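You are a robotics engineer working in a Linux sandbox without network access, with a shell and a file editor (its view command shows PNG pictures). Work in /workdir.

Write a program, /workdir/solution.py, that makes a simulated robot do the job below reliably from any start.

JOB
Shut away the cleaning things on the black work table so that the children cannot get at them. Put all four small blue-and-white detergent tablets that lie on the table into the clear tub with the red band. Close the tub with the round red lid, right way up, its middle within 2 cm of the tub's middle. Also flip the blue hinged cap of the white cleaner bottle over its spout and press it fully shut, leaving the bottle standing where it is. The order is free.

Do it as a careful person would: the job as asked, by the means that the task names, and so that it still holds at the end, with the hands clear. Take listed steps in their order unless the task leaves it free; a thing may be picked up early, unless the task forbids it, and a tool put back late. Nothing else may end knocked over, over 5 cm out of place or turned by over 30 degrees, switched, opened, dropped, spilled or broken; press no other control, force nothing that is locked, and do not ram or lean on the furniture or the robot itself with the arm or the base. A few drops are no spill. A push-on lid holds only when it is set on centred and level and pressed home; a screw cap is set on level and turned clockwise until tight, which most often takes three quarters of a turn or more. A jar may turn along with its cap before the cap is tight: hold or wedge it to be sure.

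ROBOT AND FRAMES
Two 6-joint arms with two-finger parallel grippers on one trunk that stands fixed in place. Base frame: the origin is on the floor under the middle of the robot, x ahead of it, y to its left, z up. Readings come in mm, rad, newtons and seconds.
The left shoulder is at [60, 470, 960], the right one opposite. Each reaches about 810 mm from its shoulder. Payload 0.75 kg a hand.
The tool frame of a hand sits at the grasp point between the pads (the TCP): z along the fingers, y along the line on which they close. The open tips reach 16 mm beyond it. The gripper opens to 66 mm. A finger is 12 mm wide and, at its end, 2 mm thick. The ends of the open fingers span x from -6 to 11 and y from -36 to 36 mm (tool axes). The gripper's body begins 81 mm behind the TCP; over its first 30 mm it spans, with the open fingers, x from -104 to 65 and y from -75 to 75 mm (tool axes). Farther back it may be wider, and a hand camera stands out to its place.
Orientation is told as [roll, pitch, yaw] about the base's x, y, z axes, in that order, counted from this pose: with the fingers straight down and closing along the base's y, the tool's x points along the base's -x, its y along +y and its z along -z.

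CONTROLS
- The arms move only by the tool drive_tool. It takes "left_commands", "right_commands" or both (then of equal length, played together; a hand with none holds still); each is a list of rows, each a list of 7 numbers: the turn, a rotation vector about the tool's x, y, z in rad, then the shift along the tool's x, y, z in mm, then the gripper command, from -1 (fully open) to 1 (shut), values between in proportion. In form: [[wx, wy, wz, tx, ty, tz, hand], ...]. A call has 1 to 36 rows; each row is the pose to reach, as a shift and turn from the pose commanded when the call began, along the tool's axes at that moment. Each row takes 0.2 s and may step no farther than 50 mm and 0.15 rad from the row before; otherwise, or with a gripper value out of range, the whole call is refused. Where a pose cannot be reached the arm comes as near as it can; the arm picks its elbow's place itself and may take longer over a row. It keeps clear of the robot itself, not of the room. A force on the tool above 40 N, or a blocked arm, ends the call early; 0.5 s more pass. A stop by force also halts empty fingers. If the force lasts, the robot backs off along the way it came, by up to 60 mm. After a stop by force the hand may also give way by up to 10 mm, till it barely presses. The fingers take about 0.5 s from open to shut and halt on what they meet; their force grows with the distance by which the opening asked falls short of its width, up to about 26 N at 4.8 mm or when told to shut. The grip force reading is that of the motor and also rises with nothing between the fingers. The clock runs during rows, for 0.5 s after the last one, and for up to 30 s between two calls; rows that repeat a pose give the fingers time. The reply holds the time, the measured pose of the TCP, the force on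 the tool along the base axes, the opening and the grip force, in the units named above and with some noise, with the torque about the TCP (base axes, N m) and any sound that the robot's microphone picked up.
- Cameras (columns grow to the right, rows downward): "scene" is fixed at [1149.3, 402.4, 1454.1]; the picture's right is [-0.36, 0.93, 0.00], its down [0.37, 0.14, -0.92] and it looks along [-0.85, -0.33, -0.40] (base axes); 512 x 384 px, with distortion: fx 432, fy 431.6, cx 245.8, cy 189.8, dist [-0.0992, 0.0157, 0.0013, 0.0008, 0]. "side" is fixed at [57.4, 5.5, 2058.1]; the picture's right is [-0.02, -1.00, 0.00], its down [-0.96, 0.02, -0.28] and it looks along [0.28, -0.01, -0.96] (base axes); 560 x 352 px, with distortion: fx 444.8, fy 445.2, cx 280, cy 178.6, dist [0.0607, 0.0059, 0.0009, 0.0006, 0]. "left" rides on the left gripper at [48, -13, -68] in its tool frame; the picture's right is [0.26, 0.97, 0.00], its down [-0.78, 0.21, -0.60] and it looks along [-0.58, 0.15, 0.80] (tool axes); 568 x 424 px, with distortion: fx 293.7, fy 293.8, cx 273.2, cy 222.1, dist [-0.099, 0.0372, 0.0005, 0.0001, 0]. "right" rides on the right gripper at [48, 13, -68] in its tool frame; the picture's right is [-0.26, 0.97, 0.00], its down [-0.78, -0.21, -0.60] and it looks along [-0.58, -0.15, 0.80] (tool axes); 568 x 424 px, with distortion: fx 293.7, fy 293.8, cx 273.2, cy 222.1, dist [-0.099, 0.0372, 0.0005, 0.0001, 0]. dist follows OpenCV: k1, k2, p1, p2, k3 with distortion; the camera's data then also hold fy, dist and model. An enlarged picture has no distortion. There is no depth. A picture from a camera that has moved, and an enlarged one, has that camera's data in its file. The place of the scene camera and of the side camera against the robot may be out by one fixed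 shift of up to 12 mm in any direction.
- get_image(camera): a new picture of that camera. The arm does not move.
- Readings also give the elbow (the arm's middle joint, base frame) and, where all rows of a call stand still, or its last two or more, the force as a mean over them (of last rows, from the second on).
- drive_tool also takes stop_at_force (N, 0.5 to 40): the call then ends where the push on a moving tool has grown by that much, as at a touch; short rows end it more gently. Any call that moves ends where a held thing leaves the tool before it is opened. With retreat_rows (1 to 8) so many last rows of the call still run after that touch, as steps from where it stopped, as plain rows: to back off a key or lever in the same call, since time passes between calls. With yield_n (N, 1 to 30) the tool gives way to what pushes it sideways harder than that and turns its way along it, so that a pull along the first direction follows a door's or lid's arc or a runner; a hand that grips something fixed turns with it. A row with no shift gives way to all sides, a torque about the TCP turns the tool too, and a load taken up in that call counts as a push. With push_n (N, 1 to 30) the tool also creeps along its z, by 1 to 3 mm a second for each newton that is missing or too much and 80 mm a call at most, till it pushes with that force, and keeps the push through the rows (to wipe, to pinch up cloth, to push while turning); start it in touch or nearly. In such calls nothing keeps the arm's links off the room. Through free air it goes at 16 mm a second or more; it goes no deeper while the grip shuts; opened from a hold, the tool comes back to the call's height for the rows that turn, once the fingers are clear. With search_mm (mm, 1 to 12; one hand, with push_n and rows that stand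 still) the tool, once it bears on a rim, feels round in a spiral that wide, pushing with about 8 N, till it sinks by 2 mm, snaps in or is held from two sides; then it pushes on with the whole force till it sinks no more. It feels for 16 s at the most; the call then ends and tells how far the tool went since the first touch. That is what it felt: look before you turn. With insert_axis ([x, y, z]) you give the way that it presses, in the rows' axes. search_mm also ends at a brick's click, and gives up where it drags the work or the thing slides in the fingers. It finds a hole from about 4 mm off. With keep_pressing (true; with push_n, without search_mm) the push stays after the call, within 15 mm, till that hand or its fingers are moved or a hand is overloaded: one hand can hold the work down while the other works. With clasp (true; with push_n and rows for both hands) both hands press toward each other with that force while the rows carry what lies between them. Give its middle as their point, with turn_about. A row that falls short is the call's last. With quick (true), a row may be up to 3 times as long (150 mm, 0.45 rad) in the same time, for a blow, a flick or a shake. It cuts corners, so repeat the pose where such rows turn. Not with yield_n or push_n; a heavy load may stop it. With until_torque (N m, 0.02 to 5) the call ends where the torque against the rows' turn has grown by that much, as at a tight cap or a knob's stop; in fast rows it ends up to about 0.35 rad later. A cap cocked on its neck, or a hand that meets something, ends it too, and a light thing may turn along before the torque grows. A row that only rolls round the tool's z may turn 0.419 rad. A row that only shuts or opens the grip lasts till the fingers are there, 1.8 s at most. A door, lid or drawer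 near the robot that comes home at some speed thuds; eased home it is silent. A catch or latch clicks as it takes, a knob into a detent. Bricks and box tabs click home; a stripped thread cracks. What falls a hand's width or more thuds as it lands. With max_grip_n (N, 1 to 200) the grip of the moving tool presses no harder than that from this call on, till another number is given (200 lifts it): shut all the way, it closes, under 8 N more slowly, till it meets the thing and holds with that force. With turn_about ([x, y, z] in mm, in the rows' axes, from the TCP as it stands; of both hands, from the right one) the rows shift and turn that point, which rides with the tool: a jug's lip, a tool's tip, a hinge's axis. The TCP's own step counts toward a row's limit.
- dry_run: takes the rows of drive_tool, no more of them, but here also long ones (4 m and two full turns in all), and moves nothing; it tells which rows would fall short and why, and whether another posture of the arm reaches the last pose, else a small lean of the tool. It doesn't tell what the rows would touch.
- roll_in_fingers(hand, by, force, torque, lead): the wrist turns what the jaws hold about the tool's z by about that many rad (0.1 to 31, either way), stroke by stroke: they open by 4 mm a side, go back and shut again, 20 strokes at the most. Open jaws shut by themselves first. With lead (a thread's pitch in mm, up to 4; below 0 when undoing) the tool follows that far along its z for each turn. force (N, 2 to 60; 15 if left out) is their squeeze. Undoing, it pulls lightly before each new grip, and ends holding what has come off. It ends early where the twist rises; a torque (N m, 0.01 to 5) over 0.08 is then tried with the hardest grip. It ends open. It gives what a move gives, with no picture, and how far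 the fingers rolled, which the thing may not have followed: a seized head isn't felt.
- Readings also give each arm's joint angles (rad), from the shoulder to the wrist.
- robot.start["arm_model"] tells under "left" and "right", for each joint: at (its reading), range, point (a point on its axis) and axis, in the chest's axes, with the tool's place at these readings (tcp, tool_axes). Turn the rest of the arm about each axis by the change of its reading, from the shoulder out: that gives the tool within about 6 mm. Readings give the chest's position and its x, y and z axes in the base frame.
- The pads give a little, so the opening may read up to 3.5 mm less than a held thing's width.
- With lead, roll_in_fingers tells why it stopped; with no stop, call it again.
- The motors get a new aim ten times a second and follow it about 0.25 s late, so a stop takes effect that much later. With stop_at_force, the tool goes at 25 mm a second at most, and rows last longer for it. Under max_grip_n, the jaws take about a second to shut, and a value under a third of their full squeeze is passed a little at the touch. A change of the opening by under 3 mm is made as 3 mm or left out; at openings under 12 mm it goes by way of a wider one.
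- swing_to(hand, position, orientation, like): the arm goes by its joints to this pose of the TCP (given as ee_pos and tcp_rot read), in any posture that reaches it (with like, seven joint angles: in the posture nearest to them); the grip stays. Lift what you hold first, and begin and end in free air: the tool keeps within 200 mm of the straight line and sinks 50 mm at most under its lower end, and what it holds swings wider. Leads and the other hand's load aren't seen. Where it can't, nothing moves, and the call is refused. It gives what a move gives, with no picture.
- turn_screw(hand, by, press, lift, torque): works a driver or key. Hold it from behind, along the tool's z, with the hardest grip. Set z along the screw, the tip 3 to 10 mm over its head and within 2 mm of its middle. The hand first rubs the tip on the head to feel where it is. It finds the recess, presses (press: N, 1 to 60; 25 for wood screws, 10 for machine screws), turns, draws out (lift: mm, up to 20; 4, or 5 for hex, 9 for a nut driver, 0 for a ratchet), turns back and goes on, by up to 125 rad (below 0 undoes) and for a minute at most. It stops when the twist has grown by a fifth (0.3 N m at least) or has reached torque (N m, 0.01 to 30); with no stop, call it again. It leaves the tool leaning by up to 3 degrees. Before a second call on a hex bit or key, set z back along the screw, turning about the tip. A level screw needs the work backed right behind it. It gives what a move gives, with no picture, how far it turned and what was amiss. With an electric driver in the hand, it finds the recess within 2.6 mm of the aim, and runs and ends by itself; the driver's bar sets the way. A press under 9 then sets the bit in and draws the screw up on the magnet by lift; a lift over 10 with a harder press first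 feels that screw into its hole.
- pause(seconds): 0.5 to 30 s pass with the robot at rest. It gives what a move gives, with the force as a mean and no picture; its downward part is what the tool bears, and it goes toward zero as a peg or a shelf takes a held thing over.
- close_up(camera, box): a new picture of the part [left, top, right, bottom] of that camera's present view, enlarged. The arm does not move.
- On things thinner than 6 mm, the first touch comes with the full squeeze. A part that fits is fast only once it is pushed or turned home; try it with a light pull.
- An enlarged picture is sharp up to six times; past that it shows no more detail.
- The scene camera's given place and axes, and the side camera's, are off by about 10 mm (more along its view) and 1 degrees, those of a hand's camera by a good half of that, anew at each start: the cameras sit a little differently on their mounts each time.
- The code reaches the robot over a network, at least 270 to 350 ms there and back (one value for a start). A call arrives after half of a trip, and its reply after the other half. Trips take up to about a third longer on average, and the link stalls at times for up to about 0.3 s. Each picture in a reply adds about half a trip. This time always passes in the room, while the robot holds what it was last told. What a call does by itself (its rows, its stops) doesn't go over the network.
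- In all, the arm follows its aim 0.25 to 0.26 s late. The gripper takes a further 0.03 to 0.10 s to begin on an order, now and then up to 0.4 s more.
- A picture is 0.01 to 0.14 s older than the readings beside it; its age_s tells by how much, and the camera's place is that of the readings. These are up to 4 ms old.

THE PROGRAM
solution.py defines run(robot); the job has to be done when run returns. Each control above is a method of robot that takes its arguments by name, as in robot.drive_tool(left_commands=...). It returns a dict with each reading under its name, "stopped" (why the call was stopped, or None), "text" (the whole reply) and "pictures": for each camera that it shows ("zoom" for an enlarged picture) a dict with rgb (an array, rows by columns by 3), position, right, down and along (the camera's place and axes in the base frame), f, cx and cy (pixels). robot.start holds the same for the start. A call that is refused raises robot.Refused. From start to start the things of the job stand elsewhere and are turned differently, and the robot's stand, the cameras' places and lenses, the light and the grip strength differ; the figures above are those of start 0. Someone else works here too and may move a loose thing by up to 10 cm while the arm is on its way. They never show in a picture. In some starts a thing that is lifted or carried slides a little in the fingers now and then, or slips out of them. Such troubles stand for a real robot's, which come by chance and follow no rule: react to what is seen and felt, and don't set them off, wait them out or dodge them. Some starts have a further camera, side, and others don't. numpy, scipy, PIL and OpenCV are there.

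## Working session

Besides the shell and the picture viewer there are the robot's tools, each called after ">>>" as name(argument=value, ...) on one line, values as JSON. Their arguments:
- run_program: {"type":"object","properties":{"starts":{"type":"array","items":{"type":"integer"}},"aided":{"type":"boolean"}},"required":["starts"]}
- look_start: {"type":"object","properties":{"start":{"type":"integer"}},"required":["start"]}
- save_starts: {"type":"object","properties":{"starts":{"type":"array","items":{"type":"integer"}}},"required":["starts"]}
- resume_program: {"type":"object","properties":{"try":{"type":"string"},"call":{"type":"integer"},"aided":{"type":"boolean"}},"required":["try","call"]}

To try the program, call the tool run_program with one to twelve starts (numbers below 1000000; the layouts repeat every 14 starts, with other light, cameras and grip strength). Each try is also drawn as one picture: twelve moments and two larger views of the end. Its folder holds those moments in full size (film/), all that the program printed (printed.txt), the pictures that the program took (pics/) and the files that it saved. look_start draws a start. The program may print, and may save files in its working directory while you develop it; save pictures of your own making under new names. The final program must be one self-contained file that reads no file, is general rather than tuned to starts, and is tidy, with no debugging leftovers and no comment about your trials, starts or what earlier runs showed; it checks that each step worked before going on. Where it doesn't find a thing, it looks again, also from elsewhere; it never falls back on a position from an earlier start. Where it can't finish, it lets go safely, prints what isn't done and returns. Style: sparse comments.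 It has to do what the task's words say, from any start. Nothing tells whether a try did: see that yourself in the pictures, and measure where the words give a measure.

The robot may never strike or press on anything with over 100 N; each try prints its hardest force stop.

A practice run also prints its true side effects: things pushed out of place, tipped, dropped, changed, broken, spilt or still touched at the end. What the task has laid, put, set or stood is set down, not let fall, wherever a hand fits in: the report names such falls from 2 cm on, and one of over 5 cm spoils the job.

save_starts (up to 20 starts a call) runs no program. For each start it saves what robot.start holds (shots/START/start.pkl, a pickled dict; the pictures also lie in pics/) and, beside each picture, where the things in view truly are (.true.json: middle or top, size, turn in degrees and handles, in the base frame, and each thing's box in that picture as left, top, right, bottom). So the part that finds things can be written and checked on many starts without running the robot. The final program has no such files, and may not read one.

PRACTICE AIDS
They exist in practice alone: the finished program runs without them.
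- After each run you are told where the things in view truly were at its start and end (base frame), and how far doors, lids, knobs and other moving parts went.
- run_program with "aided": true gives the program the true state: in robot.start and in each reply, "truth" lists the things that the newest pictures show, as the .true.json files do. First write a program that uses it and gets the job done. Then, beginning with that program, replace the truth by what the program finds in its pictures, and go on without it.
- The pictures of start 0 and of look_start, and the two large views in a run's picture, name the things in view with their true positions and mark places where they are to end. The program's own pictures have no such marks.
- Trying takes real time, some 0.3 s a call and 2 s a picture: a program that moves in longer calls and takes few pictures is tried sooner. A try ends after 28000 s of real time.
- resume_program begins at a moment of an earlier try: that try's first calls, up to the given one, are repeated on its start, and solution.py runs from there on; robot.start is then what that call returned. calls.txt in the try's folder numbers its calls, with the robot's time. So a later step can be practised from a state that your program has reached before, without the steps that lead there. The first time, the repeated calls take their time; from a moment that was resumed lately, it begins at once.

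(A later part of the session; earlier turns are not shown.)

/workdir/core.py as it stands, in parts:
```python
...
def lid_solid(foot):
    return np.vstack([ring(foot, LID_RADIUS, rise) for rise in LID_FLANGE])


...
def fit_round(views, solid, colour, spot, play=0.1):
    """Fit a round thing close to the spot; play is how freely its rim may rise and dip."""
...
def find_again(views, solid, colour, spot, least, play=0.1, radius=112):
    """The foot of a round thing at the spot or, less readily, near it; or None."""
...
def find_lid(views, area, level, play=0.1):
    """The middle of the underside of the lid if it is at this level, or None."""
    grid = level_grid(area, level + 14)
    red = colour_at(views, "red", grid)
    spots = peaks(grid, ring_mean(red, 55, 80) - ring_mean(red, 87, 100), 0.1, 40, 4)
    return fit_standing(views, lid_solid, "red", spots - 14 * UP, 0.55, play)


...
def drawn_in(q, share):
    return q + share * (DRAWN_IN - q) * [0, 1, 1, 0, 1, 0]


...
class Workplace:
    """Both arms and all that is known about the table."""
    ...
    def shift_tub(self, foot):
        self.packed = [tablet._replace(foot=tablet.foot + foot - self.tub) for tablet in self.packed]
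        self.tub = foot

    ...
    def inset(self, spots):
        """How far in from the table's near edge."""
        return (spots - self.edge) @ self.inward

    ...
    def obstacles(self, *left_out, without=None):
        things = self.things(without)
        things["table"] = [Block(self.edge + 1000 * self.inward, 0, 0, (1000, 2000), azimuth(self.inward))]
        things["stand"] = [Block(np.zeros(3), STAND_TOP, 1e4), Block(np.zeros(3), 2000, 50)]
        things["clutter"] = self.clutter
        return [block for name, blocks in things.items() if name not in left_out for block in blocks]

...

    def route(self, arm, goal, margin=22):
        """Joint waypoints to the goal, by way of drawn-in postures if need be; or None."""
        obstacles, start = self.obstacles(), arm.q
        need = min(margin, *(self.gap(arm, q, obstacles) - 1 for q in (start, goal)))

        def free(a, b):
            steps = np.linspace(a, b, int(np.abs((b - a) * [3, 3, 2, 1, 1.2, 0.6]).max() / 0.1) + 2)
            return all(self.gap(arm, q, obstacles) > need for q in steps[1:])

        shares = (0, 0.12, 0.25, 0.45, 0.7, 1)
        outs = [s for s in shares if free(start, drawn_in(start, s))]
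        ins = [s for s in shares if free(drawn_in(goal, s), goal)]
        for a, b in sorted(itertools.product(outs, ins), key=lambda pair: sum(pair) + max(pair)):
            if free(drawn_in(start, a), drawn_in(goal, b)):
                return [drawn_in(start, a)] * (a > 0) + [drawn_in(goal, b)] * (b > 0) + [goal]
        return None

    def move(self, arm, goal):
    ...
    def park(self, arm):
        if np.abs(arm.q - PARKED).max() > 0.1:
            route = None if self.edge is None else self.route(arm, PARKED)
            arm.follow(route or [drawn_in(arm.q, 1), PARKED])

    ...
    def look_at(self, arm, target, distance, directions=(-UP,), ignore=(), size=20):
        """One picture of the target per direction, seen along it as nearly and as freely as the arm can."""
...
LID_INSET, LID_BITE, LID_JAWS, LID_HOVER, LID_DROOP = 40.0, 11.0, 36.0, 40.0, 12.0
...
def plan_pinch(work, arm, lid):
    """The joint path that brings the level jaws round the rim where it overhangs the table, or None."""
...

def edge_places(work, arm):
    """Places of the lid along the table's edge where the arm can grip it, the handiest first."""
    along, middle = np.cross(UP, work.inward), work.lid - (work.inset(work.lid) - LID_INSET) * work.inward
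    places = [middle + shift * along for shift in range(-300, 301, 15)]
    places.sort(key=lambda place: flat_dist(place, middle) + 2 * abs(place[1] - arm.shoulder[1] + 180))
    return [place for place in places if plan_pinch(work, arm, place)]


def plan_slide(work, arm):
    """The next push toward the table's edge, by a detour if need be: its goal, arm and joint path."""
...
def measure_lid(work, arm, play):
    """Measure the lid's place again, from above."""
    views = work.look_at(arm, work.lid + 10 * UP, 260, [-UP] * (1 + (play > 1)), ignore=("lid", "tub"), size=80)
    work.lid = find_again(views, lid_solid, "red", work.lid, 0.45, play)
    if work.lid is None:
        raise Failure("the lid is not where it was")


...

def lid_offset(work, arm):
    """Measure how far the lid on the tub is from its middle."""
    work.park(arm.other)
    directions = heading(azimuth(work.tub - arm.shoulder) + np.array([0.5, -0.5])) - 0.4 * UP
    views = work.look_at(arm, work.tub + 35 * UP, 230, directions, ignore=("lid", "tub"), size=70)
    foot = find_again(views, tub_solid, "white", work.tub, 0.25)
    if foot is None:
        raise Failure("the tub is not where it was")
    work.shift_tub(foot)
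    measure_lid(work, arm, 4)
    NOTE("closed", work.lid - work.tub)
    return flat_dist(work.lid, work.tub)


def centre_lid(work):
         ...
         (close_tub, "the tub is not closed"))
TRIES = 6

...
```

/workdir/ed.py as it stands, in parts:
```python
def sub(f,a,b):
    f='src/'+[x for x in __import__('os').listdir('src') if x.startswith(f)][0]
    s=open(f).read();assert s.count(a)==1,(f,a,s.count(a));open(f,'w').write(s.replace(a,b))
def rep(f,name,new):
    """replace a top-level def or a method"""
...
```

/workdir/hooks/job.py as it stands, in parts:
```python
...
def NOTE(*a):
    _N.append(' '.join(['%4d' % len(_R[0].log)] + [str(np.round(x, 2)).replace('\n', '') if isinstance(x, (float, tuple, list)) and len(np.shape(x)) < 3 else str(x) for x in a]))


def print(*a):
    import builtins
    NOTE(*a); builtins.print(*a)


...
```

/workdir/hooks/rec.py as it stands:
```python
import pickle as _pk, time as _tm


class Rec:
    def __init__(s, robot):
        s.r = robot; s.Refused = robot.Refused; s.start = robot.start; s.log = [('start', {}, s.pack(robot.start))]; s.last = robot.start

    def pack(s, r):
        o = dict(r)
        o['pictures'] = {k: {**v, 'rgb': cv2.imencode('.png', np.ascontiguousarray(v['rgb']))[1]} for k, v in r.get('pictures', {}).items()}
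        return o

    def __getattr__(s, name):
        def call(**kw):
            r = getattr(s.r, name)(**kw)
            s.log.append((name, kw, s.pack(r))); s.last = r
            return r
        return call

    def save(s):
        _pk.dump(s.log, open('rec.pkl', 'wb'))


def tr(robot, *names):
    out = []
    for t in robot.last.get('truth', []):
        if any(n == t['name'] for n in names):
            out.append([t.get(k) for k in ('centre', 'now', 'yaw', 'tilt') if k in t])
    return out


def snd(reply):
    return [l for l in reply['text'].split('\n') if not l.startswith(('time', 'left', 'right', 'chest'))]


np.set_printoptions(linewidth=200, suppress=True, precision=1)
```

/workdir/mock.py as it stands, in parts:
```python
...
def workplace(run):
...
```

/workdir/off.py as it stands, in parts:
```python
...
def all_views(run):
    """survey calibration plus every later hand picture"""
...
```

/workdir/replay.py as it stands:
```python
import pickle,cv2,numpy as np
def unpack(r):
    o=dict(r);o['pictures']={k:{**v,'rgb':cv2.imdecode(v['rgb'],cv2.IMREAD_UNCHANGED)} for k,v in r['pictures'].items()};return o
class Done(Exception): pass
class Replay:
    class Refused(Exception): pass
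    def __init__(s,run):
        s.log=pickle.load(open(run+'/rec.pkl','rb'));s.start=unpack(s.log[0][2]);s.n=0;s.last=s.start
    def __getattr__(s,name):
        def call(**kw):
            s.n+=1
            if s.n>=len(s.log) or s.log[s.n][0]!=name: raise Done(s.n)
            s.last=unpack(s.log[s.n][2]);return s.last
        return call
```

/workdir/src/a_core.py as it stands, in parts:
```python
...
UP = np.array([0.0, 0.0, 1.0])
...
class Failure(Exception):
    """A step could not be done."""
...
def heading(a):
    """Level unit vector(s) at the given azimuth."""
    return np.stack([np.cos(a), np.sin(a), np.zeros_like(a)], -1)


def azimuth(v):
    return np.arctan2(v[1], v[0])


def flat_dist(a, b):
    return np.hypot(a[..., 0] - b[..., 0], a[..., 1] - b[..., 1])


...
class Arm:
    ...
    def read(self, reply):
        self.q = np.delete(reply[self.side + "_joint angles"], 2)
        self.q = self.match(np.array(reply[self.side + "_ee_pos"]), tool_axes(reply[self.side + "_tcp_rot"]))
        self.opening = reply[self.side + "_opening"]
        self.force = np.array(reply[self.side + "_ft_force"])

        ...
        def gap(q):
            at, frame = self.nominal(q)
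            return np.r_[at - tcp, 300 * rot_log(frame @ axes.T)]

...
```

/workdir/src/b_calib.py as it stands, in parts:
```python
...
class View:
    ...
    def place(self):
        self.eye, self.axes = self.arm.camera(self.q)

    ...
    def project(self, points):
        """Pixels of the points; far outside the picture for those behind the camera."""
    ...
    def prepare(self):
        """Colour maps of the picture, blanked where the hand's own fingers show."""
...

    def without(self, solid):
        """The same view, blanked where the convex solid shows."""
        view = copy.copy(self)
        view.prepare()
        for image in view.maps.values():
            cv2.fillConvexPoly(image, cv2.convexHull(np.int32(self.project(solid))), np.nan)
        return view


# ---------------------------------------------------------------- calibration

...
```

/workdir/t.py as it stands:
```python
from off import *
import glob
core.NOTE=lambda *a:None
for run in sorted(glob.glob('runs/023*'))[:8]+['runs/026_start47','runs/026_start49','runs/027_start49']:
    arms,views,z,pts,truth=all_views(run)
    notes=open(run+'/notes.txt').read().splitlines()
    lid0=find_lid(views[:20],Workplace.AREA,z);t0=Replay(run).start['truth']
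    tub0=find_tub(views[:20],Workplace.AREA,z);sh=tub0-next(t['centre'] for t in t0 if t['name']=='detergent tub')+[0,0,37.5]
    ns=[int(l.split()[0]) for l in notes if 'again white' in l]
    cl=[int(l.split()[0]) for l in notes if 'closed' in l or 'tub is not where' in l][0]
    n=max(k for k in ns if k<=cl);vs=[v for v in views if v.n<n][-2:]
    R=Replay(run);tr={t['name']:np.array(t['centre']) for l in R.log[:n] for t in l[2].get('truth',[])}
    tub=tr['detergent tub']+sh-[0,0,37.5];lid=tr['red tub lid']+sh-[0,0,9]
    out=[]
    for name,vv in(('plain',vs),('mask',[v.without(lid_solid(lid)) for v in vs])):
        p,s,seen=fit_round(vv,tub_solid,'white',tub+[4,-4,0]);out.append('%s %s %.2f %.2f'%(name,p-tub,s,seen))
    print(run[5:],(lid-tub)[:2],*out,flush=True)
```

```bash
cd /workdir; cat src/f_tablets.py; cat build.py ed.py hooks/job.py hooks/fault.py hooks/f_mix.py; cat mock.py
```

```text
# ---------------------------------------------------------------- the tablets

TABLET_GRIP, CARRY_HEIGHT = 12.0, 108.0

Grasp = namedtuple("Grasp", "cost path jaws width load")


def packer(work):
    return min(work.arms, key=lambda arm: flat_dist(work.tub, arm.shoulder))


def ways_down(arm, tip, axes, height):
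    """Joint paths from this height to the tip: along the fingers, and more steeply."""
    for share in (1, 0.5, 0):
        way = share * axes[:, 2] - (1 - share) * UP
        start = tip + way * (height - tip[2]) / way[2]
        path = arm.trace(arm.solve(start, axes, slack=0.6), [(tip, axes)], 7.0, 0.5)
        if path and upright(arm, path[0]):
            yield path


def plan_grasp(work, arm, tablet):
    """The cheapest Grasp of the tablet, or None."""
    obstacles = work.obstacles("table", "lid" if tablet.foot[2] > work.level + 1 else None, without=tablet)
    slant = np.clip((flat_dist(work.tub, packer(work).shoulder) - 560) / 3.3, 0, 25)
    options = []
    for quarter, pitch, skew, lean in itertools.product(range(4), range(-45, 46, 5), (0, -15, 15), (0, -8, 8)):
        size = tablet.size[[quarter % 2, 1 - quarter % 2, 2]]
        frame = rot_z(tablet.yaw + (90 * quarter + skew) * DEG) @ rot_exp([lean * DEG, 0, 0])
        axes = frame @ rot_y(np.pi - pitch * DEG)
        jaws = size[1] + 18 + abs(skew) / 2
        tip = tablet.foot + UP * max(4 - ((hand_points(jaws) - TIP) @ axes[2]).min(), size[2] / 2 - 3)
        q = arm.solve(tip, axes)
        if q is None or not upright(arm, q) or tip[2] > tablet.foot[2] + size[2] - 6:
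            continue
        load = (box_points(-size / 2, size / 2, 9) @ frame.T + tablet.foot + size[2] / 2 * UP - tip) @ axes + TIP
        load[:, 1] -= load[:, 1].mean()
        cost = (0.7 * size[1] + 0.005 * (pitch ** 2 + (pitch + slant) ** 2) + 0.4 * abs(skew) + 1.2 * abs(lean)
                + 1.5 * np.abs(q - arm.q).max() + 1.5 * max(0, 18 - work.gap(arm, q, obstacles, jaws)))
        options.append((cost, tip, axes, jaws, size[1], load))
    for cost, tip, axes, jaws, width, load in sorted(options, key=lambda option: option[0])[:150]:
        for path in ways_down(arm, tip, axes, work.level + CARRY_HEIGHT):
            if all(work.gap(arm, q, obstacles, jaws) > 5 for q in path[::-2]):
                return Grasp(cost, path, jaws, width, load)
    return None


def plan_set_down(work, arm, jaws, spots, costs, supports, obstacles):
    """The best way to let the load down on one of the spots: how far short of it that ends, and the path."""
    shape = np.vstack([hand_points(jaws), arm.load]) - TIP
    options = []
    for turn, tilt, roll in itertools.product(range(-180, 180, 20), range(0, 41, 5), range(-180, 180, 30)):
        if tilt == 0 and turn != 0:
            continue
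        axes = hand_rot(azimuth(spots.mean(0) - arm.shoulder) + turn * DEG, tilt * DEG, roll * DEG)
        points, middle = shape @ axes.T, axes @ (arm.load.mean(0) - TIP)
        tips = spots - middle * [1, 1, 0] + (2 - points[:, 2].min()) * UP
        near = np.linalg.norm(tips - (HAND + TIP[2]) * axes[:, 2] - arm.shoulder, axis=1) < UPPER_ARM[2] + FOREARM + 6
        if not near.any():
            continue
        tips = tips[near]
        if supports:
            low = points[points[:, 2] < TUB_HEIGHT + 10]
            tips += np.maximum(lift_needed(supports, tips[:, None] + low, 4), 0)[:, None] * UP
        falls = tips[:, 2] + middle[2] - spots[near, 2] - TABLET[2] / 2
        options += [(fall + cost + 0.08 * tilt, fall, tip, axes) for fall, cost, tip in zip(falls, costs[near], tips)]
    for _, fall, tip, axes in sorted(options, key=lambda option: option[0]):
        q = arm.solve(tip, axes, slack=0.6)
        if q is None or not upright(arm, q) or work.gap(arm, q, obstacles, jaws) < 10:
            continue
        for path in ways_down(arm, tip, axes, work.level + CARRY_HEIGHT):
            if all(work.gap(arm, q, obstacles, jaws) > 8 and
                   (not supports or work.gap(arm, q, supports, jaws) > 2.5) for q in path):
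                return fall, path
    return np.inf, None


def plan_packing(work, arm, jaws):
    """Into the tub: onto its floor, or else squarely onto another tablet."""
    spots = level_grid(area_round(work.tub, 42), work.level + TUB_FLOOR, 6.0).reshape(-1, 3)
    spots = spots[flat_dist(spots, work.tub) < 42]
    for tablet in work.packed:
        core = tablet_block(tablet._replace(size=tablet.size - [20, 14, 0]))
        spots[:, 2] = np.where(core.beside(spots) <= 0, np.maximum(core.top, spots[:, 2]), spots[:, 2])
    costs = 0.025 * (spots[:, 2] - work.level - TUB_FLOOR) ** 2 - 0.12 * flat_dist(spots, work.tub)
    return plan_set_down(work, arm, jaws, spots, costs, work.inside(), work.obstacles("tub", "table"))


def plan_relay(work, arm, jaws):
    """Onto a free spot of the table that both arms reach."""
    spots = level_grid(work.AREA, work.level, 20.0).reshape(-1, 3)
    room = np.minimum(clearance(work.obstacles("table"), spots[:, None]), work.inset(spots) + 15)
    costs = 0.1 * np.maximum(*(flat_dist(spots, one.shoulder) for one in work.arms)) + np.maximum(65 - room, 0)
    best = np.argsort(costs)[:20]
    return plan_set_down(work, arm, jaws, spots[best], costs[best], [], work.obstacles("table"))


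def pick_tablet(work):
    """Take up the handiest tablet; returns the arm that holds it."""
    options = [(grasp.cost + 25 * (arm is not packer(work)), arm, index, grasp)
               for arm in work.arms for index, tablet in enumerate(work.tablets)
               for grasp in [plan_grasp(work, arm, tablet)] if grasp]
    if not options:
        raise Failure("no tablet is within reach")
    _, arm, index, grasp = min(options, key=lambda option: option[0])
    work.park(arm.other)
    arm.set_grip(grasp.jaws)
    work.move(arm, grasp.path[0])
    tablet = fit_tablet([arm.look()], *work.tablets[index][:2])
    if tablet.quality < 0.7:
        raise Failure("a tablet is not where it was")
    work.tablets[index] = tablet
    grasp = plan_grasp(work, arm, tablet)
    if grasp is None:
        raise Failure("a tablet is out of reach")
    arm.set_grip(grasp.jaws)
    work.move(arm, grasp.path[0])
    try:
        arm.approach(grasp.path)
        arm.settle()
        arm.set_grip(0, max_grip_n=TABLET_GRIP)
        if abs(arm.opening - grasp.width) > 4.5:
            arm.release(grasp.jaws)
            raise Failure("the fingers missed a tablet")
        arm.held, arm.load = Hold("tablet", grasp.jaws, grasp.path, grasp.path), grasp.load
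        del work.tablets[index]
    finally:
        arm.back_out(grasp.path)
    NOTE("picked", arm.side, tablet.foot, round(grasp.cost), arm.opening)
    return arm


def set_down(arm, path, jaws):
    """Lower the held tablet along the path and let go; returns how it lies."""
    try:
        arm.approach(path, 4)
        tcp, axes = arm.pose()
        load = tcp + arm.load @ axes.T
        arm.release(jaws)
    finally:
        arm.back_out(path)
    yaw = azimuth(np.linalg.eigh(np.cov(load[:, :2].T))[1][:, 1])
    return Tablet(load.mean(0) - TABLET[2] / 2 * UP, yaw, TABLET, 1.0)


def deliver_tablet(work, arm):
    """Put the held tablet into the tub, or down where the other arm can take it."""
    jaws = arm.opening + 8
    fall, path = plan_packing(work, arm, jaws)
    if fall > 15 and arm is not packer(work):
        path = plan_relay(work, arm, jaws)[1]
        if path is None:
            raise Failure("there is no free spot to pass a tablet over")
        work.move(arm, path[0])
        tablet = set_down(arm, path, jaws)
        work.tablets.append(tablet._replace(foot=np.r_[tablet.foot[:2], work.level]))
        work.park(arm)
        NOTE("relay", tablet.foot)
        return
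    for _ in range(3):
        if path is None:
            raise Failure("the tub is out of reach")
        work.move(arm, path[0])
        if work.check_tub(arm)[1] < 1.5 and np.abs(arm.q - path[0]).max() < 0.1:
            break
        fall, path = plan_packing(work, arm, jaws)
    else:
        raise Failure("the tub's place is not certain")
    tablet = set_down(arm, path, jaws)
    view, moved = work.check_tub(arm)
    if moved > 12:
        raise Failure("the tub moved while a tablet was put in")
    work.placed += 1
    below = [block.top for block in map(tablet_block, work.packed) if block.beside(tablet.foot) < 2]
    work.packed.append(tablet._replace(foot=np.r_[tablet.foot[:2], max(below, default=work.level + TUB_FLOOR)]))
    found = find_packed(view, work.tub, work.packed if below else work.packed[:-1])
    work.packed[-1] = min(found, key=lambda seen: flat_dist(seen.foot, tablet.foot), default=work.packed[-1])
    NOTE("packed", round(fall), tablet.foot - work.tub, work.packed[-1].foot - work.tub, len(found))


def pack_tablets(work):
    if work.tub is None:
        raise Failure("the tub was not found")
    if len(work.tablets) + len(work.packed) < TABLET_COUNT:
        view = work.look_at(packer(work), work.tub + 10 * UP, 200, ignore=("tub",), size=60)[0]
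        work.packed += find_packed(view, work.tub, work.packed)
        NOTE("strays", len(work.tablets), len(work.packed))
    for _ in range(3 * TABLET_COUNT):
        if work.tablets:
            deliver_tablet(work, pick_tablet(work))
    if work.tablets or len(work.packed) < TABLET_COUNT:
        raise Failure("a tablet is missing from the tub")
"""python3 build.py [hook]  -> solution.py"""
import sys,glob,re
parts=[open(f).read().rstrip('\n') for f in sorted(glob.glob('src/*.py'))]
txt='\n\n\n'.join(p.lstrip('\n') for p in parts)+'\n'
open('core.py','w').write(txt)
if len(sys.argv)>1:
    txt+='\n\n'+open('hooks/rec.py').read()+''.join('\n\n'+open(f'hooks/{h}.py').read() for h in sys.argv[1:])
else:
    txt=re.sub(r'^ *NOTE\(.*\)\n','',txt,flags=re.M)
open('solution.py','w').write(txt)
compile(txt,'solution.py','exec')
print(len(txt.splitlines()),'lines')
def sub(f,a,b):
    f='src/'+[x for x in __import__('os').listdir('src') if x.startswith(f)][0]
    s=open(f).read();assert s.count(a)==1,(f,a,s.count(a));open(f,'w').write(s.replace(a,b))
def rep(f,name,new):
    """replace a top-level def or a method"""
    import re
    f='src/'+[x for x in __import__('os').listdir('src') if x.startswith(f)][0]
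    s=open(f).read()
    m=re.search(r'^( *)def %s\(.*?(?=\n+(?:^\1[^\s]|^[^\s])|\n*\Z)'%name,s,re.S|re.M)
    assert m,name
    open(f,'w').write(s[:m.start()]+new.strip('\n')+s[m.end():])
_run = run
_R = []
_N = []


def NOTE(*a):
    _N.append(' '.join(['%4d' % len(_R[0].log)] + [str(np.round(x, 2)).replace('\n', '') if isinstance(x, (float, tuple, list)) and len(np.shape(x)) < 3 else str(x) for x in a]))


def print(*a):
    import builtins
    NOTE(*a); builtins.print(*a)


def run(robot):
    robot = Rec(robot); _R.append(robot)
    try:
        _run(robot)
    finally:
        robot.save(); open('notes.txt', 'w').write('\n'.join(_N) + '\n')
# fault injection for practice: the fingers open for a moment in the middle of a carry
_W = []
_init = Workplace.__init__


def _keep(self, robot):
    _init(self, robot); _W.append(self)


Workplace.__init__ = _keep
_send = Arm.send
_S = {'n': 0, 'done': 0}


def _drop(arm, commands, upto):
    held, arm.held = arm.held, None
    _send(arm, commands[:upto])
    grip, arm.grip = arm.grip, (66 if held.name == "lid" else arm.opening + 14)
    _send(arm, commands[upto - 1:upto + 1], rest=1)
    arm.grip = grip
    NOTE('INJECT drop', held.name, arm.tip())
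    _S['done'] += 1
    arm.held = held
    return _send(arm, [arm.command], rest=8)


def _faulty(arm, commands, rest=0, step=45.0, retries=3, **options):
    if arm.held and len(commands):
        stops = [arm.command, *commands]
        fine = [q for a, b in zip(stops, stops[1:]) for q in arm.between(a, b, 12.0)]
        for k, q in enumerate(fine):
            if k and FAULT(_W[0], arm, q, k / len(fine)):
                return _drop(arm, fine, k)
    return _send(arm, commands, rest, step, retries, **options)


Arm.send = _faulty
def MODE():
    c = next(t for t in _R[0].start['truth'] if t['name'] == 'detergent tub')['centre']
    return {(519, 75): 'back', (498, 149): 'tub', (589, 80): 'bottle', (487, 122): 110, (502, 65): 75, (524, 172): 45}.get((int(c[0]), int(c[1])), 'late')


def once(key):
    new = key not in _S
    _S[key] = True
    if new:
        NOTE('INJECT', key)
    return new


_deliver, _set_down, _plan_carry, _plan_flip, _pick = deliver_tablet, set_down, plan_carry, plan_flip, pick_tablet


def deliver_tablet(work, arm):
    if MODE() == 45 and arm is work.left and once('onlid'):
        spot = work.lid + [-25, 0, 100]
        for az in (0, 1, -1, 2, -2):
            q = arm.solve(spot, hand_rot(az, 0.1, 0))
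            if q is not None and upright(arm, q) and work.route(arm, q):
                work.move(arm, q)
                _drop(arm, [arm.command, arm.command], 1)
    if MODE() == 'tub' and once('tub'):
        work.shift_tub(work.tub + [-60, 60, 0])
    return _deliver(work, arm)


def set_down(arm, path, jaws):
    if MODE() == 'back' and once('back tablet'):
        raise Failure('injected')
    return _set_down(arm, path, jaws)


def plan_carry(work, arm):
    if MODE() == 'back' and work.lid is not None and once('back lid'):
        raise Failure('injected')
    if MODE() == 'late' and once('late tub'):
        work.shift_tub(work.tub + [-30, 60, 0])
    return _plan_carry(work, arm)


def plan_flip(work):
    if MODE() == 'bottle' and once('bottle'):
        work.cap = work.cap._replace(top=work.cap.top + [-30, -40, 0])
    return _plan_flip(work)


def pick_tablet(work):
    if MODE() == 'late' and once('tablets'):
        work.tablets = [t._replace(foot=t.foot + [30, 40, 0]) for t in work.tablets]
    return _pick(work)


def FAULT(w, arm, q, share):
    if arm.held.name != 'lid' or _S.get('lid') or isinstance(MODE(), str):
        return False
    lid = held_lid(arm, q)
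    _S['lid'] = lid[2] > w.level + 60 and flat_dist(lid, w.tub) < MODE()
    return _S['lid']
"""offline workplace with ideal arms"""
from off import *
import copy
def ideal_send(self,commands,rest=0,**o):
    self.command=np.array(commands[-1]);self.q=self.command+self.softness(self.command)[1]-self.lead
    self.opening=self.grip;self.log.append(np.array(commands));self.reply={'text':'','stopped':None};return True
def workplace(run):
    arms,views,z,pts,truth=load_survey(run)
    w=Workplace.__new__(Workplace);w.arms=w.left,w.right=arms;w.left.other,w.right.other=w.right,w.left
    w.level=z;w.packed=[];w.clutter=[];w.truth=truth;w.views=views
    f=run+'/wp.pkl'
    if os.path.exists(f): w.__dict__.update(pickle.load(open(f,'rb')))
    else:
        w.edge,w.inward=find_edge(views,pts,z)
        w.tub,w.lid,w.cap=(find(views,w.AREA,z) for find in(find_tub,find_lid,find_bottle))
        w.tablets=find_tablets(views,w.AREA,z)[:4]
        known=[b for bs in w.things().values() for b in bs]
        for top,grid,solid in find_clutter(views,((150,-700),(900,800)),z):
            solid=solid&((grid-w.edge)@w.inward>10)
            for b in known: solid&=b.beside(grid)>12+0.4*(b.top-z)
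            if solid.any(): w.clutter.append(Patch(top,grid,solid))
        pickle.dump({k:getattr(w,k) for k in('edge','inward','tub','lid','cap','tablets','clutter')},open(f,'wb'))
    for a in arms:
        a.q=PARKED.copy();a.aim=a.q.copy();a.command=a.q.copy();a.log=[];a.opening=66.
        a.send=ideal_send.__get__(a);a.look=(lambda a=a:a.camera(a.q))
    return w
```

```bash
cd /workdir; cat > e1.py <<'EOF'
from ed import *
rep('b_','without','''
    def without(self, solid):
        """The same view, blanked where the convex solid shows."""
        view, mask = copy.copy(self), np.zeros(self.rgb.shape[:2], np.uint8)
        cv2.fillConvexPoly(mask, cv2.convexHull(np.int32(self.project(solid))), 1)
        view.prepare()
        for image in view.maps.values():
            image[mask > 0] = np.nan
        return view
''')
EOF
python3 e1.py; python3 build.py; timeout 550 python3 t.py
```

```text
1706 lines
023_start42 [-3. -4.] plain [-0.29 -0.22 -1.26] 0.50 2.00 mask [-0.38 -0.23 -1.23] 0.71 1.25
023_start43 [-2.  0.] plain [-0.39  0.75 -0.67] 0.44 1.98 mask [-0.4   0.75 -0.69] 0.71 1.17
023_start44 [ 0. -1.] plain [ 0.33  0.19 -0.67] 0.47 2.00 mask [ 0.38  0.16 -0.71] 0.71 1.25
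023_start45 [-4. -2.] plain [-0.79  0.41 -0.56] 0.45 2.00 mask [-0.79  0.4  -0.55] 0.71 1.25
023_start46 [-2. -2.] plain [-0.84  0.03 -1.15] 0.43 1.92 mask [-0.96 -0.01 -1.11] 0.68 1.18
023_start47 [-2. -2.] plain [-0.22  0.2  -1.01] 0.41 1.97 mask [-0.25  0.17 -1.02] 0.81 0.95
023_start48 [-3. -3.] plain [-0.62  0.46 -0.95] 0.39 1.98 mask [-0.69  0.41 -0.97] 0.68 1.13
023_start49 [-3. -2.] plain [ 0.03 -0.41 -0.85] 0.48 1.92 mask [-0.03 -0.44 -0.83] 0.78 1.15
026_start47 [-19. -11.] plain [-0.48  0.49 -0.55] 0.46 1.90 mask [-0.46  0.41 -0.63] 0.89 0.92
026_start49 [-22.  -3.] plain [-0.17 -0.38 -1.4 ] 0.45 1.88 mask [-0.21 -0.41 -1.4 ] 0.77 1.08
cal time 4.6
027_start49 [-40.   7.] plain [0.31 0.42 0.07] 0.22 1.88 mask [ 0.38  0.17 -0.21] 0.85 0.45
```

```bash
cd /workdir; cat > e1.py <<'EOF'
from ed import *
rep('g_','lid_offset','''
def lid_offset(work, arm):
    """Measure how far the lid on the tub is from its middle."""
    work.park(arm.other)
    measure_lid(work, arm, 4)
    directions = heading(azimuth(work.tub - arm.shoulder) + np.array([0.5, -0.5])) - 0.4 * UP
    views = work.look_at(arm, work.tub + 35 * UP, 230, directions, ignore=("lid", "tub"), size=70)
    foot = find_again([view.without(lid_solid(work.lid)) for view in views], tub_solid, "white", work.tub, 0.4)
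    if foot is None:
        raise Failure("the tub is not where it was")
    work.shift_tub(foot)
    NOTE("closed", work.lid - work.tub)
    return flat_dist(work.lid, work.tub)
''')
EOF
python3 e1.py; python3 build.py; cat runs/027_start49/notes.txt | tail -40; cat runs/027_start47/notes.txt | tail -50; cat off.py
```

```text
1706 lines
 154    again white [-0.4 -0.5  0. ] 1.0
 159    again white [ 0. -0.  0.] 0.97
 159 packed 4 [ -7.4 -16.2   6.9] [ -7.1 -18.5   4. ] 1
 167 picked left [404.2 107.5 932.8] 26 22.3
 169    again white [-0.5  2.2  0. ] 0.58
 171    again white [0.5 1.2 0. ] 0.66
 176    again white [-0.5 -0.4  0. ] 0.76
 176 packed 5 [30.9 11.9  9.5] [31.  13.4  4. ] 1
 185 picked left [402.1  48.9 932.8] 20 22.3
 187    again white [-0.8 -0.8  0. ] 1.0
 192    again white [-0.2  0.4  0. ] 0.97
 192 packed 4 [31.3 13.4 24.1] [31.3 13.4 20. ] 0
 200 picked left [453.6 -65.3 932.8] 46 34.1
 203    again white [-0.1  0.1  0. ] 0.81
 208    again white [ 0.6 -0.1  0. ] 0.78
 208 packed 7 [-11.7 -23.9  29.6] [-11.7 -23.9  20. ] 0
 211 check lid [-0.7 -0.2 -0.5] 1.0 0.67
 214 check lid [-0.9 -0.5  0.8] 1.0 0.6
 217    again red [2.  2.9 0. ] 0.98
 222 check lid [-24.5  -1.9   0.5] 0.75 0.67
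 232    again red [1.2 0.9 0. ] 0.87
 234    again white [-3.  -0.8  0. ] 0.99
 236 INJECT drop lid [ 418.3  160.3 1071.6]
 237 Setback: the lid slipped out.
 283    again white [40.7 -8.4  0. ] 0.36
 287    again white None 0.25
 287 Setback: the tub is not where it was.
 332    again white [41.  -8.5  0. ] 0.42
 336    again white None 0.25
 336 Setback: the tub is not where it was.
 381    again white [41.1 -8.6  0. ] 0.36
 385    again white None 0.25
 385 Setback: the tub is not where it was.
 430    again white [40.8 -7.7  0. ] 0.4
 434    again white None 0.25
 434 Setback: the tub is not where it was.
 479    again white [40.9 -8.5  0. ] 0.37
 483    again white None 0.25
 483 Setback: the tub is not where it was.
 484 Not done: the tub is not closed.
 109 packed 8 [-13.2 -24.2  11.7] [-10.4 -25.7   4. ] 1
 117 picked left [333.6 -74.  928.9] 19 22.3
 119    again white [-1.   0.3  0. ] 1.0
 124    again white [0.1 0.  0. ] 1.0
 124 packed 4 [31.7 -5.4 25.3] [31.7 -5.4 20. ] 0
 133 picked left [497.6 191.3 928.9] 25 33.3
 135    again white [0.7 0.3 0. ] 1.0
 140    again white [-1.9  0.8  0. ] 1.0
 140 packed 9 [ -3.8 -24.9  28.3] [ -3.8 -24.9  20. ] 0
 143 check lid [-0.8  0.5 -0.3] 0.97 0.65
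 146 check lid [0. 0. 0.] 0.0 0.35
 147 Setback: the lid is not where it was.
 194 check lid [0. 0. 0.] 0.0 0.15
 197 check lid [0. 0. 0.] 0.0 0.08
 200    again red [ 2.7 -1.9  0. ] 0.98
 205 check lid [-15.1   4.9  -0.8] 0.81 0.7
 216    again red [-0.7  1.4  0. ] 0.74
 218    again white [-2.2 -0.6  0. ] 0.88
 220 INJECT drop lid [ 360.8   69.3 1067.3]
 221 Setback: the lid slipped out.
 269 check lid [ 0.8  0.4 -0.8] 0.92 0.63
 272 check lid [0. 0. 0.] 0.0 0.17
 275    again red [-0.6 -3.8  0. ] 0.96
 278 check lid [-0.2 -0.3 -0.7] 1.0 0.43
 281 check lid [0. 0. 0.] 0.0 0.12
 284    again red [-1.6  0.3  0. ] 1.0
 285 Setback: the left arm has no free way.
 333 check lid [ 0.3 -0.3 -0.1] 0.95 0.65
 336 check lid [ 0.4 -0.5 -0. ] 1.0 0.55
 339    again red [-2.3 -0.   0. ] 1.0
 341 check lid [ 0.3 -0.5 -0.3] 0.92 0.63
 344 check lid [ 0.5 -0.2  0. ] 1.0 0.55
 347    again red [-2.2 -0.1  0. ] 0.98
 349 check lid [ 0.4 -0.2 -0.6] 0.95 0.65
 352 check lid [ 0.4 -0.2 -0.1] 1.0 0.55
 355    again red [-2.1 -0.1  0. ] 0.98
 357 check lid [ 0.1 -0.4 -0.4] 0.92 0.63
 360 check lid [ 0.7 -0.   0.2] 1.0 0.55
 363    again red [-1.3  0.8  0. ] 0.98
 364 Setback: the left arm has no free way.
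 412 check lid [ 0.   0.9 -0.4] 0.86 0.62
 415 check lid [-0.2  0.2  0.3] 0.68 0.57
 418    again red [ 0.5 -4.7  0. ] 0.98
 423 check lid [-16.    5.9  -0.9] 0.86 0.7
 434    again red [-0.2  0.1  0. ] 0.71
 436    again white [-2.2 -0.5  0. ] 0.9
 447    again white [2.  0.3 0. ] 0.43
 451    again red [ 2.4 -3.   0. ] 0.82
 451 closed [ 0.5 -3.4 75. ]
 452 Done.
"""offline helpers: survey replay"""
import importlib,pickle,os,time,sys
import numpy as np, cv2
import core
from core import *
from replay import *
np.set_printoptions(linewidth=200,suppress=True,precision=2)
def load_survey(run,cache=True):
    R=Replay(run);arms=[Arm(R,s) for s in('left','right')];views=[];truth={}
    for name,kw,r in R.log:
        for t in r.get('truth',[]):
            if any(w in t['name'] for w in('deterg','lid','clean')) or True: truth[(t['name'],tuple(t.get('centre',t.get('top',[]))))]=t
        if name=='drive_tool':
            for a in arms: a.read(r)
        if name=='get_image' and len(views)<20:
            a=arms[kw['camera']=='right'];views.append(View(a,unpack(r)['pictures'][a.side]))
    views=[v for v in views if v.q[1]>-.7]
    f=run+'/cal.pkl'
    if cache and os.path.exists(f):
        e,z,pts=pickle.load(open(f,'rb'))
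        for a,x in zip(arms,e): a.set_errors(x)
        for v in views: v.place()
    else:
        t=time.time();pts=calibrate(arms,views);z,pts=level_table(arms,views,pts)
        pickle.dump(([a.errors for a in arms],z,pts),open(f,'wb'));print('cal time',round(time.time()-t,1))
    return arms,views,z,pts,list(truth.values())
if __name__=='__main__' and len(sys.argv)>1:
    for run in sys.argv[1:]:
        arms,views,z,pts,truth=load_survey(run,False)
        print(run,'z',round(z,1),len(pts),(abs(pts[:,2]-z)<1.5).sum())
        for a in arms: e=a.errors;print('  ',e[:6]/DEG,e[6:9],e[9:12]/DEG,e[12:15],e[15:]/DEG)

def all_views(run):
    """survey calibration plus every later hand picture"""
    arms,views,z,pts,truth=load_survey(run)
    R=Replay(run);out=[];n=0
    for a in arms: a.q=PARKED.copy()
    for i,(name,kw,r) in enumerate(R.log):
        if 'left_ee_pos' in r:
            for a in arms: a.read(r)
        if name=='get_image' and kw['camera'] in('left','right'):
            a=arms[kw['camera']=='right'];v=View(a,unpack(r)['pictures'][a.side]);v.n=i;v.truth=r.get('truth');out.append(v)
    return arms,out,z,pts,truth
```

```bash
cd /workdir; cat > t.py <<'EOF'
from mock import *
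core.NOTE=lambda *a:None
import time
for k in range(14):
    w=workplace('sv/%d'%k);w.tablets=[];arm=w.left
    along=np.cross(UP,w.inward);mid=w.lid-(w.inset(w.lid)-LID_INSET)*w.inward
    mid=mid+(0-mid[1])/along[1]*along
    s='';t=time.time()
    lid0=w.lid
    for y in range(-60,421,15):
        p=mid+y*along
        path=plan_pinch(w,arm,p)
        w.lid=p
        s+='.' if not path else ('#' if w.route(arm,path[0]) else 'x')
    w.lid=lid0
    print(k,s,'edge',w.edge[:2],'lid',w.lid[:2],'tub',w.tub[:2],'cap',w.cap.top[:2],round(time.time()-t,1))
print('   '+''.join('|' if y%60==0 else ' ' for y in range(-60,421,15)))
EOF
python3 t.py
```

```text
0 ............##x##x############### edge [270.42  97.5 ] lid [406.71 357.42] tub [518.33  74.  ] cap [488. -72.] 1.9
1 ............##################### edge [272.63  97.5 ] lid [363.28 219.62] tub [500.37 -36.82] cap [ 488. -174.] 1.7
2 .............###################. edge [224.78  97.5 ] lid [315.1  326.81] tub [501.92 147.45] cap [444. -22.] 1.5
3 .......########################## edge [322.1  97.5] lid [432.6  318.64] tub [587.95  89.27] cap [542. -60.] 1.9
4 .............##################.. edge [227.98  97.5 ] lid [379.93 350.78] tub [493.   119.92] cap [444. -74.] 1.5
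5 .............##################.. edge [223.77  97.5 ] lid [333.44 258.56] tub [503.45  63.36] cap [440. -76.] 1.3
6 ...........###################### edge [275.26  97.5 ] lid [380.68 415.31] tub [523.51 129.38] cap [492. -30.] 1.7
7 ...........###x################## edge [275.52  97.5 ] lid [394.54 416.83] tub [528.65 168.05] cap [492.  26.] 1.8
8 ............##################### edge [270.71  97.5 ] lid [376.87 315.82] tub [474.47  80.93] cap [488. -72.] 1.7
9 ............##x################## edge [276.18  97.5 ] lid [416.89 315.07] tub [562.47  72.9 ] cap [496. -62.] 1.7
10 ............##x################## edge [275.2  97.5] lid [365.07 281.98] tub [515.83  85.93] cap [494. -66.] 1.7
11 .............#################... edge [232.31  97.5 ] lid [321.53 410.74] tub [452.65 117.35] cap [450. -22.] 1.2
12 ......########################### edge [328.07  97.5 ] lid [442.11 341.7 ] tub [603.56  95.65] cap [544. -74.] 1.9
13 ............####x################ edge [269.42  97.5 ] lid [337.83 348.71] tub [517.31  85.11] cap [484. -76.] 1.7
   |   |   |   |   |   |   |   |   |
```

```bash
cd /workdir; cat > t.py <<'EOF'
from mock import *
core.NOTE=lambda *a:None
import time
for k in (0,7,9,10,13):
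    w=workplace('sv/%d'%k);w.tablets=[];arm=w.left
    along=np.cross(UP,w.inward);mid=w.lid-(w.inset(w.lid)-LID_INSET)*w.inward
    mid=mid+(0-mid[1])/along[1]*along
    lid0=w.lid
    for y in range(-60,421,15):
        p=mid+y*along
        path=plan_pinch(w,arm,p)
        w.lid=p
        if path and not w.route(arm,path[0]):
            g=path[0];ob=w.obstacles()
            print(k,y,g,'gap',round(w.gap(arm,g,ob),1),[round(w.gap(arm,drawn_in(g,s),ob)) for s in (0.03,.06,.12,.25,.45,.7,1)],[m for m in (18,14,10,6) if w.route(arm,g,m)])
            for s in (0,.25,1):
                print('    ',[round(w.gap(arm,q,ob)) for q in np.linspace(drawn_in(arm.q,s),drawn_in(g,s),12)])
EOF
python3 t.py
```

```text
0 150 [ 1.76  0.24  1.95 -1.35  1.78  0.64] gap 16.1 [14, 13, 11, 13, 29, 72, 164] [10, 6]
     [166, 171, 160, 140, 119, 102, 86, 79, 74, 60, 23, 16]
     [177, 181, 179, 164, 153, 144, 139, 136, 122, 68, 25, 13]
     [227, 227, 227, 228, 228, 228, 228, 228, 206, 186, 175, 164]
0 195 [ 1.74  0.22  1.98 -1.28  1.86  0.68] gap 22.3 [20, 18, 16, 17, 33, 80, 162] [18, 14, 10, 6]
     [166, 169, 146, 126, 109, 95, 85, 77, 72, 58, 32, 22]
     [177, 179, 179, 163, 151, 141, 135, 131, 128, 75, 32, 17]
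     [227, 227, 227, 228, 228, 228, 228, 228, 207, 188, 176, 162]
7 150 [ 1.71  0.24  1.97 -1.29  1.82  0.62] gap 19.7 [18, 16, 14, 16, 34, 78, 171] [18, 14, 10, 6]
     [175, 178, 163, 141, 120, 103, 87, 80, 75, 60, 28, 20]
     [186, 187, 179, 165, 154, 146, 140, 138, 125, 72, 30, 16]
     [231, 231, 231, 231, 231, 231, 231, 231, 212, 194, 183, 171]
9 150 [ 1.75  0.25  1.94 -1.32  1.79  0.63] gap 10.8 [9, 8, 7, 9, 29, 79, 171] [6]
     [166, 170, 163, 141, 123, 103, 88, 80, 75, 60, 22, 11]
     [177, 181, 178, 164, 153, 145, 140, 137, 127, 72, 26, 9]
     [225, 225, 225, 225, 225, 225, 225, 225, 210, 191, 179, 171]
10 150 [ 1.74  0.24  1.95 -1.33  1.79  0.66] gap 14.7 [13, 12, 10, 12, 31, 78, 170] [10, 6]
     [169, 173, 164, 142, 122, 103, 87, 80, 75, 60, 25, 15]
     [180, 182, 179, 165, 154, 145, 140, 137, 126, 72, 27, 12]
     [229, 229, 229, 229, 229, 229, 229, 229, 210, 191, 180, 170]
13 180 [ 1.72  0.25  1.95 -1.25  1.87  0.63] gap 11.0 [9, 8, 7, 9, 28, 79, 167] [6]
     [168, 170, 147, 128, 111, 98, 88, 80, 74, 60, 23, 11]
     [178, 181, 180, 165, 154, 145, 138, 135, 125, 71, 26, 9]
     [225, 225, 225, 225, 225, 225, 225, 225, 209, 191, 179, 167]
```

```bash
cd /workdir; cat > e1.py <<'EOF'
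from ed import *
rep('g_','edge_places','''
def edge_places(work, arm):
    """Places of the lid along the table's edge where the arm can safely grip it, the handiest first."""
    along, middle = np.cross(UP, work.inward), work.lid - (work.inset(work.lid) - LID_INSET) * work.inward
    places = middle + np.outer(range(-315, 316, 15), along)
    places = places[ndimage.binary_erosion([plan_pinch(work, arm, place) is not None for place in places])]
    return sorted(places, key=lambda place: flat_dist(place, middle) + 2 * abs(place[1] - arm.shoulder[1] + 180))
''')
sub('d_','''    def route(self, arm, goal, margin=22):
        """Joint waypoints to the goal, by way of drawn-in postures if need be; or None."""
        obstacles, start = self.obstacles(), arm.q
        need = min(margin, *(self.gap(arm, q, obstacles) - 1 for q in (start, goal)))
''','''    def route(self, arm, goal, tight=False):
        """Joint waypoints to the goal, by way of drawn-in postures if need be; or None."""
        obstacles, start = self.obstacles(), arm.q
        need = min(22, *(self.gap(arm, q, obstacles) - 1 for q in (start, goal)))
        need -= 0.4 * max(need, 0) * tight
''')
sub('d_','''                return [drawn_in(start, a)] * (a > 0) + [drawn_in(goal, b)] * (b > 0) + [goal]
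        return None
''','''                return [drawn_in(start, a)] * (a > 0) + [drawn_in(goal, b)] * (b > 0) + [goal]
        return None if tight else self.route(arm, goal, True)
''')
sub('h_','TRIES = 6','TRIES = 8')
EOF
python3 e1.py; python3 build.py; cat > t.py <<'EOF'
from mock import *
core.NOTE=lambda *a:None
import time
for k in range(14):
    w=workplace('sv/%d'%k);w.tablets=[];arm=w.left
    along=np.cross(UP,w.inward);mid=w.lid-(w.inset(w.lid)-LID_INSET)*w.inward
    mid=mid+(0-mid[1])/along[1]*along
    s='';t=time.time()
    lid0=w.lid
    for y in range(-60,521,15):
        p=mid+y*along
        path=plan_pinch(w,arm,p)
        w.lid=p
        s+='.' if not path else ('#' if w.route(arm,path[0]) else 'x')
    w.lid=lid0
    g,a,p=plan_slide(w,arm)
    print(k,s,'edge',w.edge[:2],'lid',w.lid[:2],'goal',g[:2],a.side,round(time.time()-t,1))
print('   '+''.join('|' if y%60==0 else ' ' for y in range(-60,421,15)))
EOF
python3 t.py
```

```text
1707 lines
0 ............#######################.... edge [270.42  97.5 ] lid [406.71 357.42] goal [311.12 297.75] left 2.7
1 ............#######################.... edge [272.63  97.5 ] lid [363.28 219.62] goal [315.51 280.38] left 2.3
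2 .............###################....... edge [224.78  97.5 ] lid [315.1  326.81] goal [264.78 296.81] left 2.0
3 .......###############################. edge [322.1  97.5] lid [432.6  318.64] goal [360.11 287.88] left 2.9
4 .............##################........ edge [227.98  97.5 ] lid [379.93 350.78] goal [269.   291.36] left 1.9
5 .............##################........ edge [223.77  97.5 ] lid [333.44 258.56] goal [265.11 289.04] left 1.8
6 ...........########################.... edge [275.26  97.5 ] lid [380.68 415.31] goal [320.38 341.56] left 2.5
7 ...........########################.... edge [275.52  97.5 ] lid [394.54 416.83] goal [319.15 328.  ] left 2.4
8 ............#######################.... edge [270.71  97.5 ] lid [376.87 315.82] goal [313.03 286.6 ] left 2.3
9 ............#######################.... edge [276.18  97.5 ] lid [416.89 315.07] goal [313.72 298.81] left 2.3
10 ............#######################.... edge [275.2  97.5] lid [365.07 281.98] goal [315.2  281.98] left 2.1
11 .............#################......... edge [232.31  97.5 ] lid [321.53 410.74] goal [271.87 350.65] left 1.4
12 ......################################. edge [328.07  97.5 ] lid [442.11 341.7 ] goal [371.22 297.81] left 2.4
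13 ............#######################.... edge [269.42  97.5 ] lid [337.83 348.71] goal [312.9 319.1] left 2.1
   |   |   |   |   |   |   |   |   |
```

```bash
cd /workdir; for r in runs/02[1-7]_*; do echo -n "$r: "; grep "check lid" $r/notes.txt 2>/dev/null | awk '{ $1="";$2="";$3=""; print }' | tr -d '[]' | awk '{ if ($1*$1+$2*$2>50) printf "(%s %s %s | %s %s) ", $1,$2,$3,$4,$5 }'; echo; done
```

```text
runs/021_start28: 
runs/021_start29: (-11.7 -5.5 -1.6 | 0.82 0.75) (-12.7 -5.1 -1.5 | 0.82 0.75) (-13.3 -4.9 -1.6 | 0.8 0.75) (-10.6 -6.4 -1.3 | 0.87 0.77) (-10.5 0.1 -1.1 | 0.79 0.7) 
runs/021_start30: 
runs/021_start31: (-11.3 5. -1. | 0.55 0.67) (-7.7 3.4 -1. | 0.7 0.67) (-11.5 5.4 -1.2 | 0.59 0.65) (-12.1 5.6 -1.3 | 0.65 0.67) (-13. 5.9 -1.4 | 0.74 0.63) 
runs/021_start32: (-15.3 6. -0.3 | 0.92 0.6) (-14.6 7.4 -1.3 | 0.81 0.6) (-14.4 7.2 -1. | 0.89 0.6) (-19.2 9.3 -0.8 | 0.91 0.57) (-14.2 6.9 -0.5 | 0.83 0.6) 
runs/021_start33: (-8.7 3.6 -0.9 | 0.83 0.78) (-11.6 6.3 -1.1 | 0.89 0.73) 
runs/021_start34: (-20.6 10.7 -1.8 | 0.82 0.63) (-17.5 9.1 -2.3 | 0.85 0.67) (-22.1 11.4 -1.7 | 0.84 0.62) (-18.4 10. -1.9 | 0.76 0.63) (-20.4 10.8 -1.6 | 0.86 0.62) 
runs/021_start35: (-12.2 3.6 -1.1 | 0.89 0.6) (-12.2 1.4 -1. | 0.81 0.6) (-12.3 -0.8 -0.7 | 0.82 0.63) (-14. 0.9 -0.8 | 0.78 0.6) (-12.1 2.1 -0.6 | 0.86 0.6) 
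runs/022_start36: (-14.8 3.5 -0.2 | 0.7 0.67) 
runs/022_start37: (-15.1 8.2 -0.9 | 0.7 0.67) 
runs/022_start38: 
runs/022_start39: (-17.2 6.5 -0.9 | 0.75 0.6) 
runs/022_start40: (-13.1 6.2 -1.1 | 0.71 0.57) 
runs/022_start41: (-16.6 6.6 0.1 | 0.69 0.6) 
runs/023_start42: (-20.7 -0.5 -0.1 | 0.68 0.63) 
runs/023_start43: (-8.9 -1.2 -1.1 | 0.87 0.77) 
runs/023_start44: (-11.1 8.7 -0.5 | 0.84 0.63) 
runs/023_start45: (-11.1 -0.1 -1.2 | 0.64 0.7) 
runs/023_start46: 
runs/023_start47: (-16.3 7.5 -1.1 | 0.88 0.7) 
runs/023_start48: (-9.7 5.7 -1.7 | 0.88 0.67) 
runs/023_start49: (-24.2 0. 0.8 | 0.67 0.7) 
runs/023_start50: 
runs/023_start51: (-12.9 6.3 -0.5 | 0.87 0.63) 
runs/023_start52: (-13.9 7. -1.2 | 0.89 0.63) 
runs/023_start53: 
runs/024_start42: 
runs/024_start44: 
runs/024_start45: 
runs/024_start46: 
runs/024_start47: 
runs/024_start49: 
runs/025_start42: (-14.3 -1.1 -0.4 | 0.62 0.7) 
runs/025_start44: (-13. 6.6 -0.5 | 0.74 0.63) 
runs/025_start45: (-8.2 4.6 -0.8 | 0.8 0.68) 
runs/025_start46: 
runs/025_start47: (-20.8 9.9 -1. | 0.82 0.63) 
runs/025_start49: (-26.4 -1.4 -0.1 | 0.65 0.67) 
runs/026_start42: (-19.4 9.9 -0.3 | 0.74 0.57) (-11.2 6.5 -0.4 | 0.63 0.63) 
runs/026_start44: (-13.5 6. -0.9 | 0.79 0.63) (-14. 6.3 -0.8 | 0.84 0.62) 
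runs/026_start45: (-9.1 4.6 -1.2 | 0.55 0.67) (-7.9 2.7 -1.1 | 0.38 0.7) 
runs/026_start46: 
runs/026_start47: (-15.5 7.5 -0.8 | 0.88 0.7) 
runs/026_start49: (-26. 1.9 0.1 | 0.71 0.7) 
runs/027_start42: (-21.8 -0.2 0.4 | 0.82 0.63) (-12.7 -1.7 0. | 0.5 0.63) (-20.2 -0.6 -0.1 | 0.68 0.63) 
runs/027_start44: (-21.4 10. -0.9 | 0.88 0.55) 
runs/027_start45: (-11.3 6. -0.7 | 0.7 0.67) 
runs/027_start46: 
runs/027_start47: (-15.1 4.9 -0.8 | 0.81 0.7) (-16. 5.9 -0.9 | 0.86 0.7) 
runs/027_start49: (-24.5 -1.9 0.5 | 0.75 0.67) 
runs/027_start50: 
```

```bash
cd /workdir; cat > t.py <<'EOF'
from off import *
import glob
core.NOTE=lambda *a:None
ims=[]
for run in ['runs/023_start49','runs/023_start47','runs/023_start42','runs/023_start46']:
    arms,views,z,pts,truth=all_views(run)
    notes=open(run+'/notes.txt').read().splitlines()
    lid0=find_lid(views[:20],Workplace.AREA,z);t0=Replay(run).start['truth']
    sh=lid0-next(t['centre'] for t in t0 if t['name']=='red tub lid')+[0,0,9]
    n=[int(l.split()[0]) for l in notes if 'check lid' in l][-1]
    v=[v for v in views if v.n<n][-1]
    R=Replay(run);tr={t['name']:np.array(t['centre']) for l in R.log[:n] for t in l[2].get('truth',[])}
    lid=tr['red tub lid']+sh-[0,0,9]
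    p,s,seen=fit_round([v],lid_solid,'red',lid)
    print(run,lid,p-lid,s,seen,v.eye-lid)
    im=v.rgb[...,::-1].copy()
    for c,col in((lid,(0,255,0)),(p,(255,255,0))):
        cv2.polylines(im,[cv2.convexHull(np.int32(v.project(lid_solid(c))))],True,col,1)
    ims.append(im)
cv2.imwrite('v.png',np.vstack([np.hstack(ims[:2]),np.hstack(ims[2:])]))
EOF
python3 t.py
```

```text
runs/023_start49 [323.02 331.61 932.54] [-25.17   0.46   0.77] 0.6190476190476191 0.7 [-194.78   -1.52   11.65]
runs/023_start47 [269.02 285.96 929.24] [-15.24   8.33  -1.1 ] 0.8809523809523809 0.7 [-199.13    2.44    5.46]
runs/023_start42 [315.7  298.97 930.39] [-22.12  -0.92  -0.15] 0.775 0.6666666666666666 [-185.23   -1.67   10.43]
runs/023_start46 [269.82 289.8  929.34] [2.27 1.51 0.95] 0.8181818181818182 0.7333333333333333 [-186.     -3.19    0.28]
```

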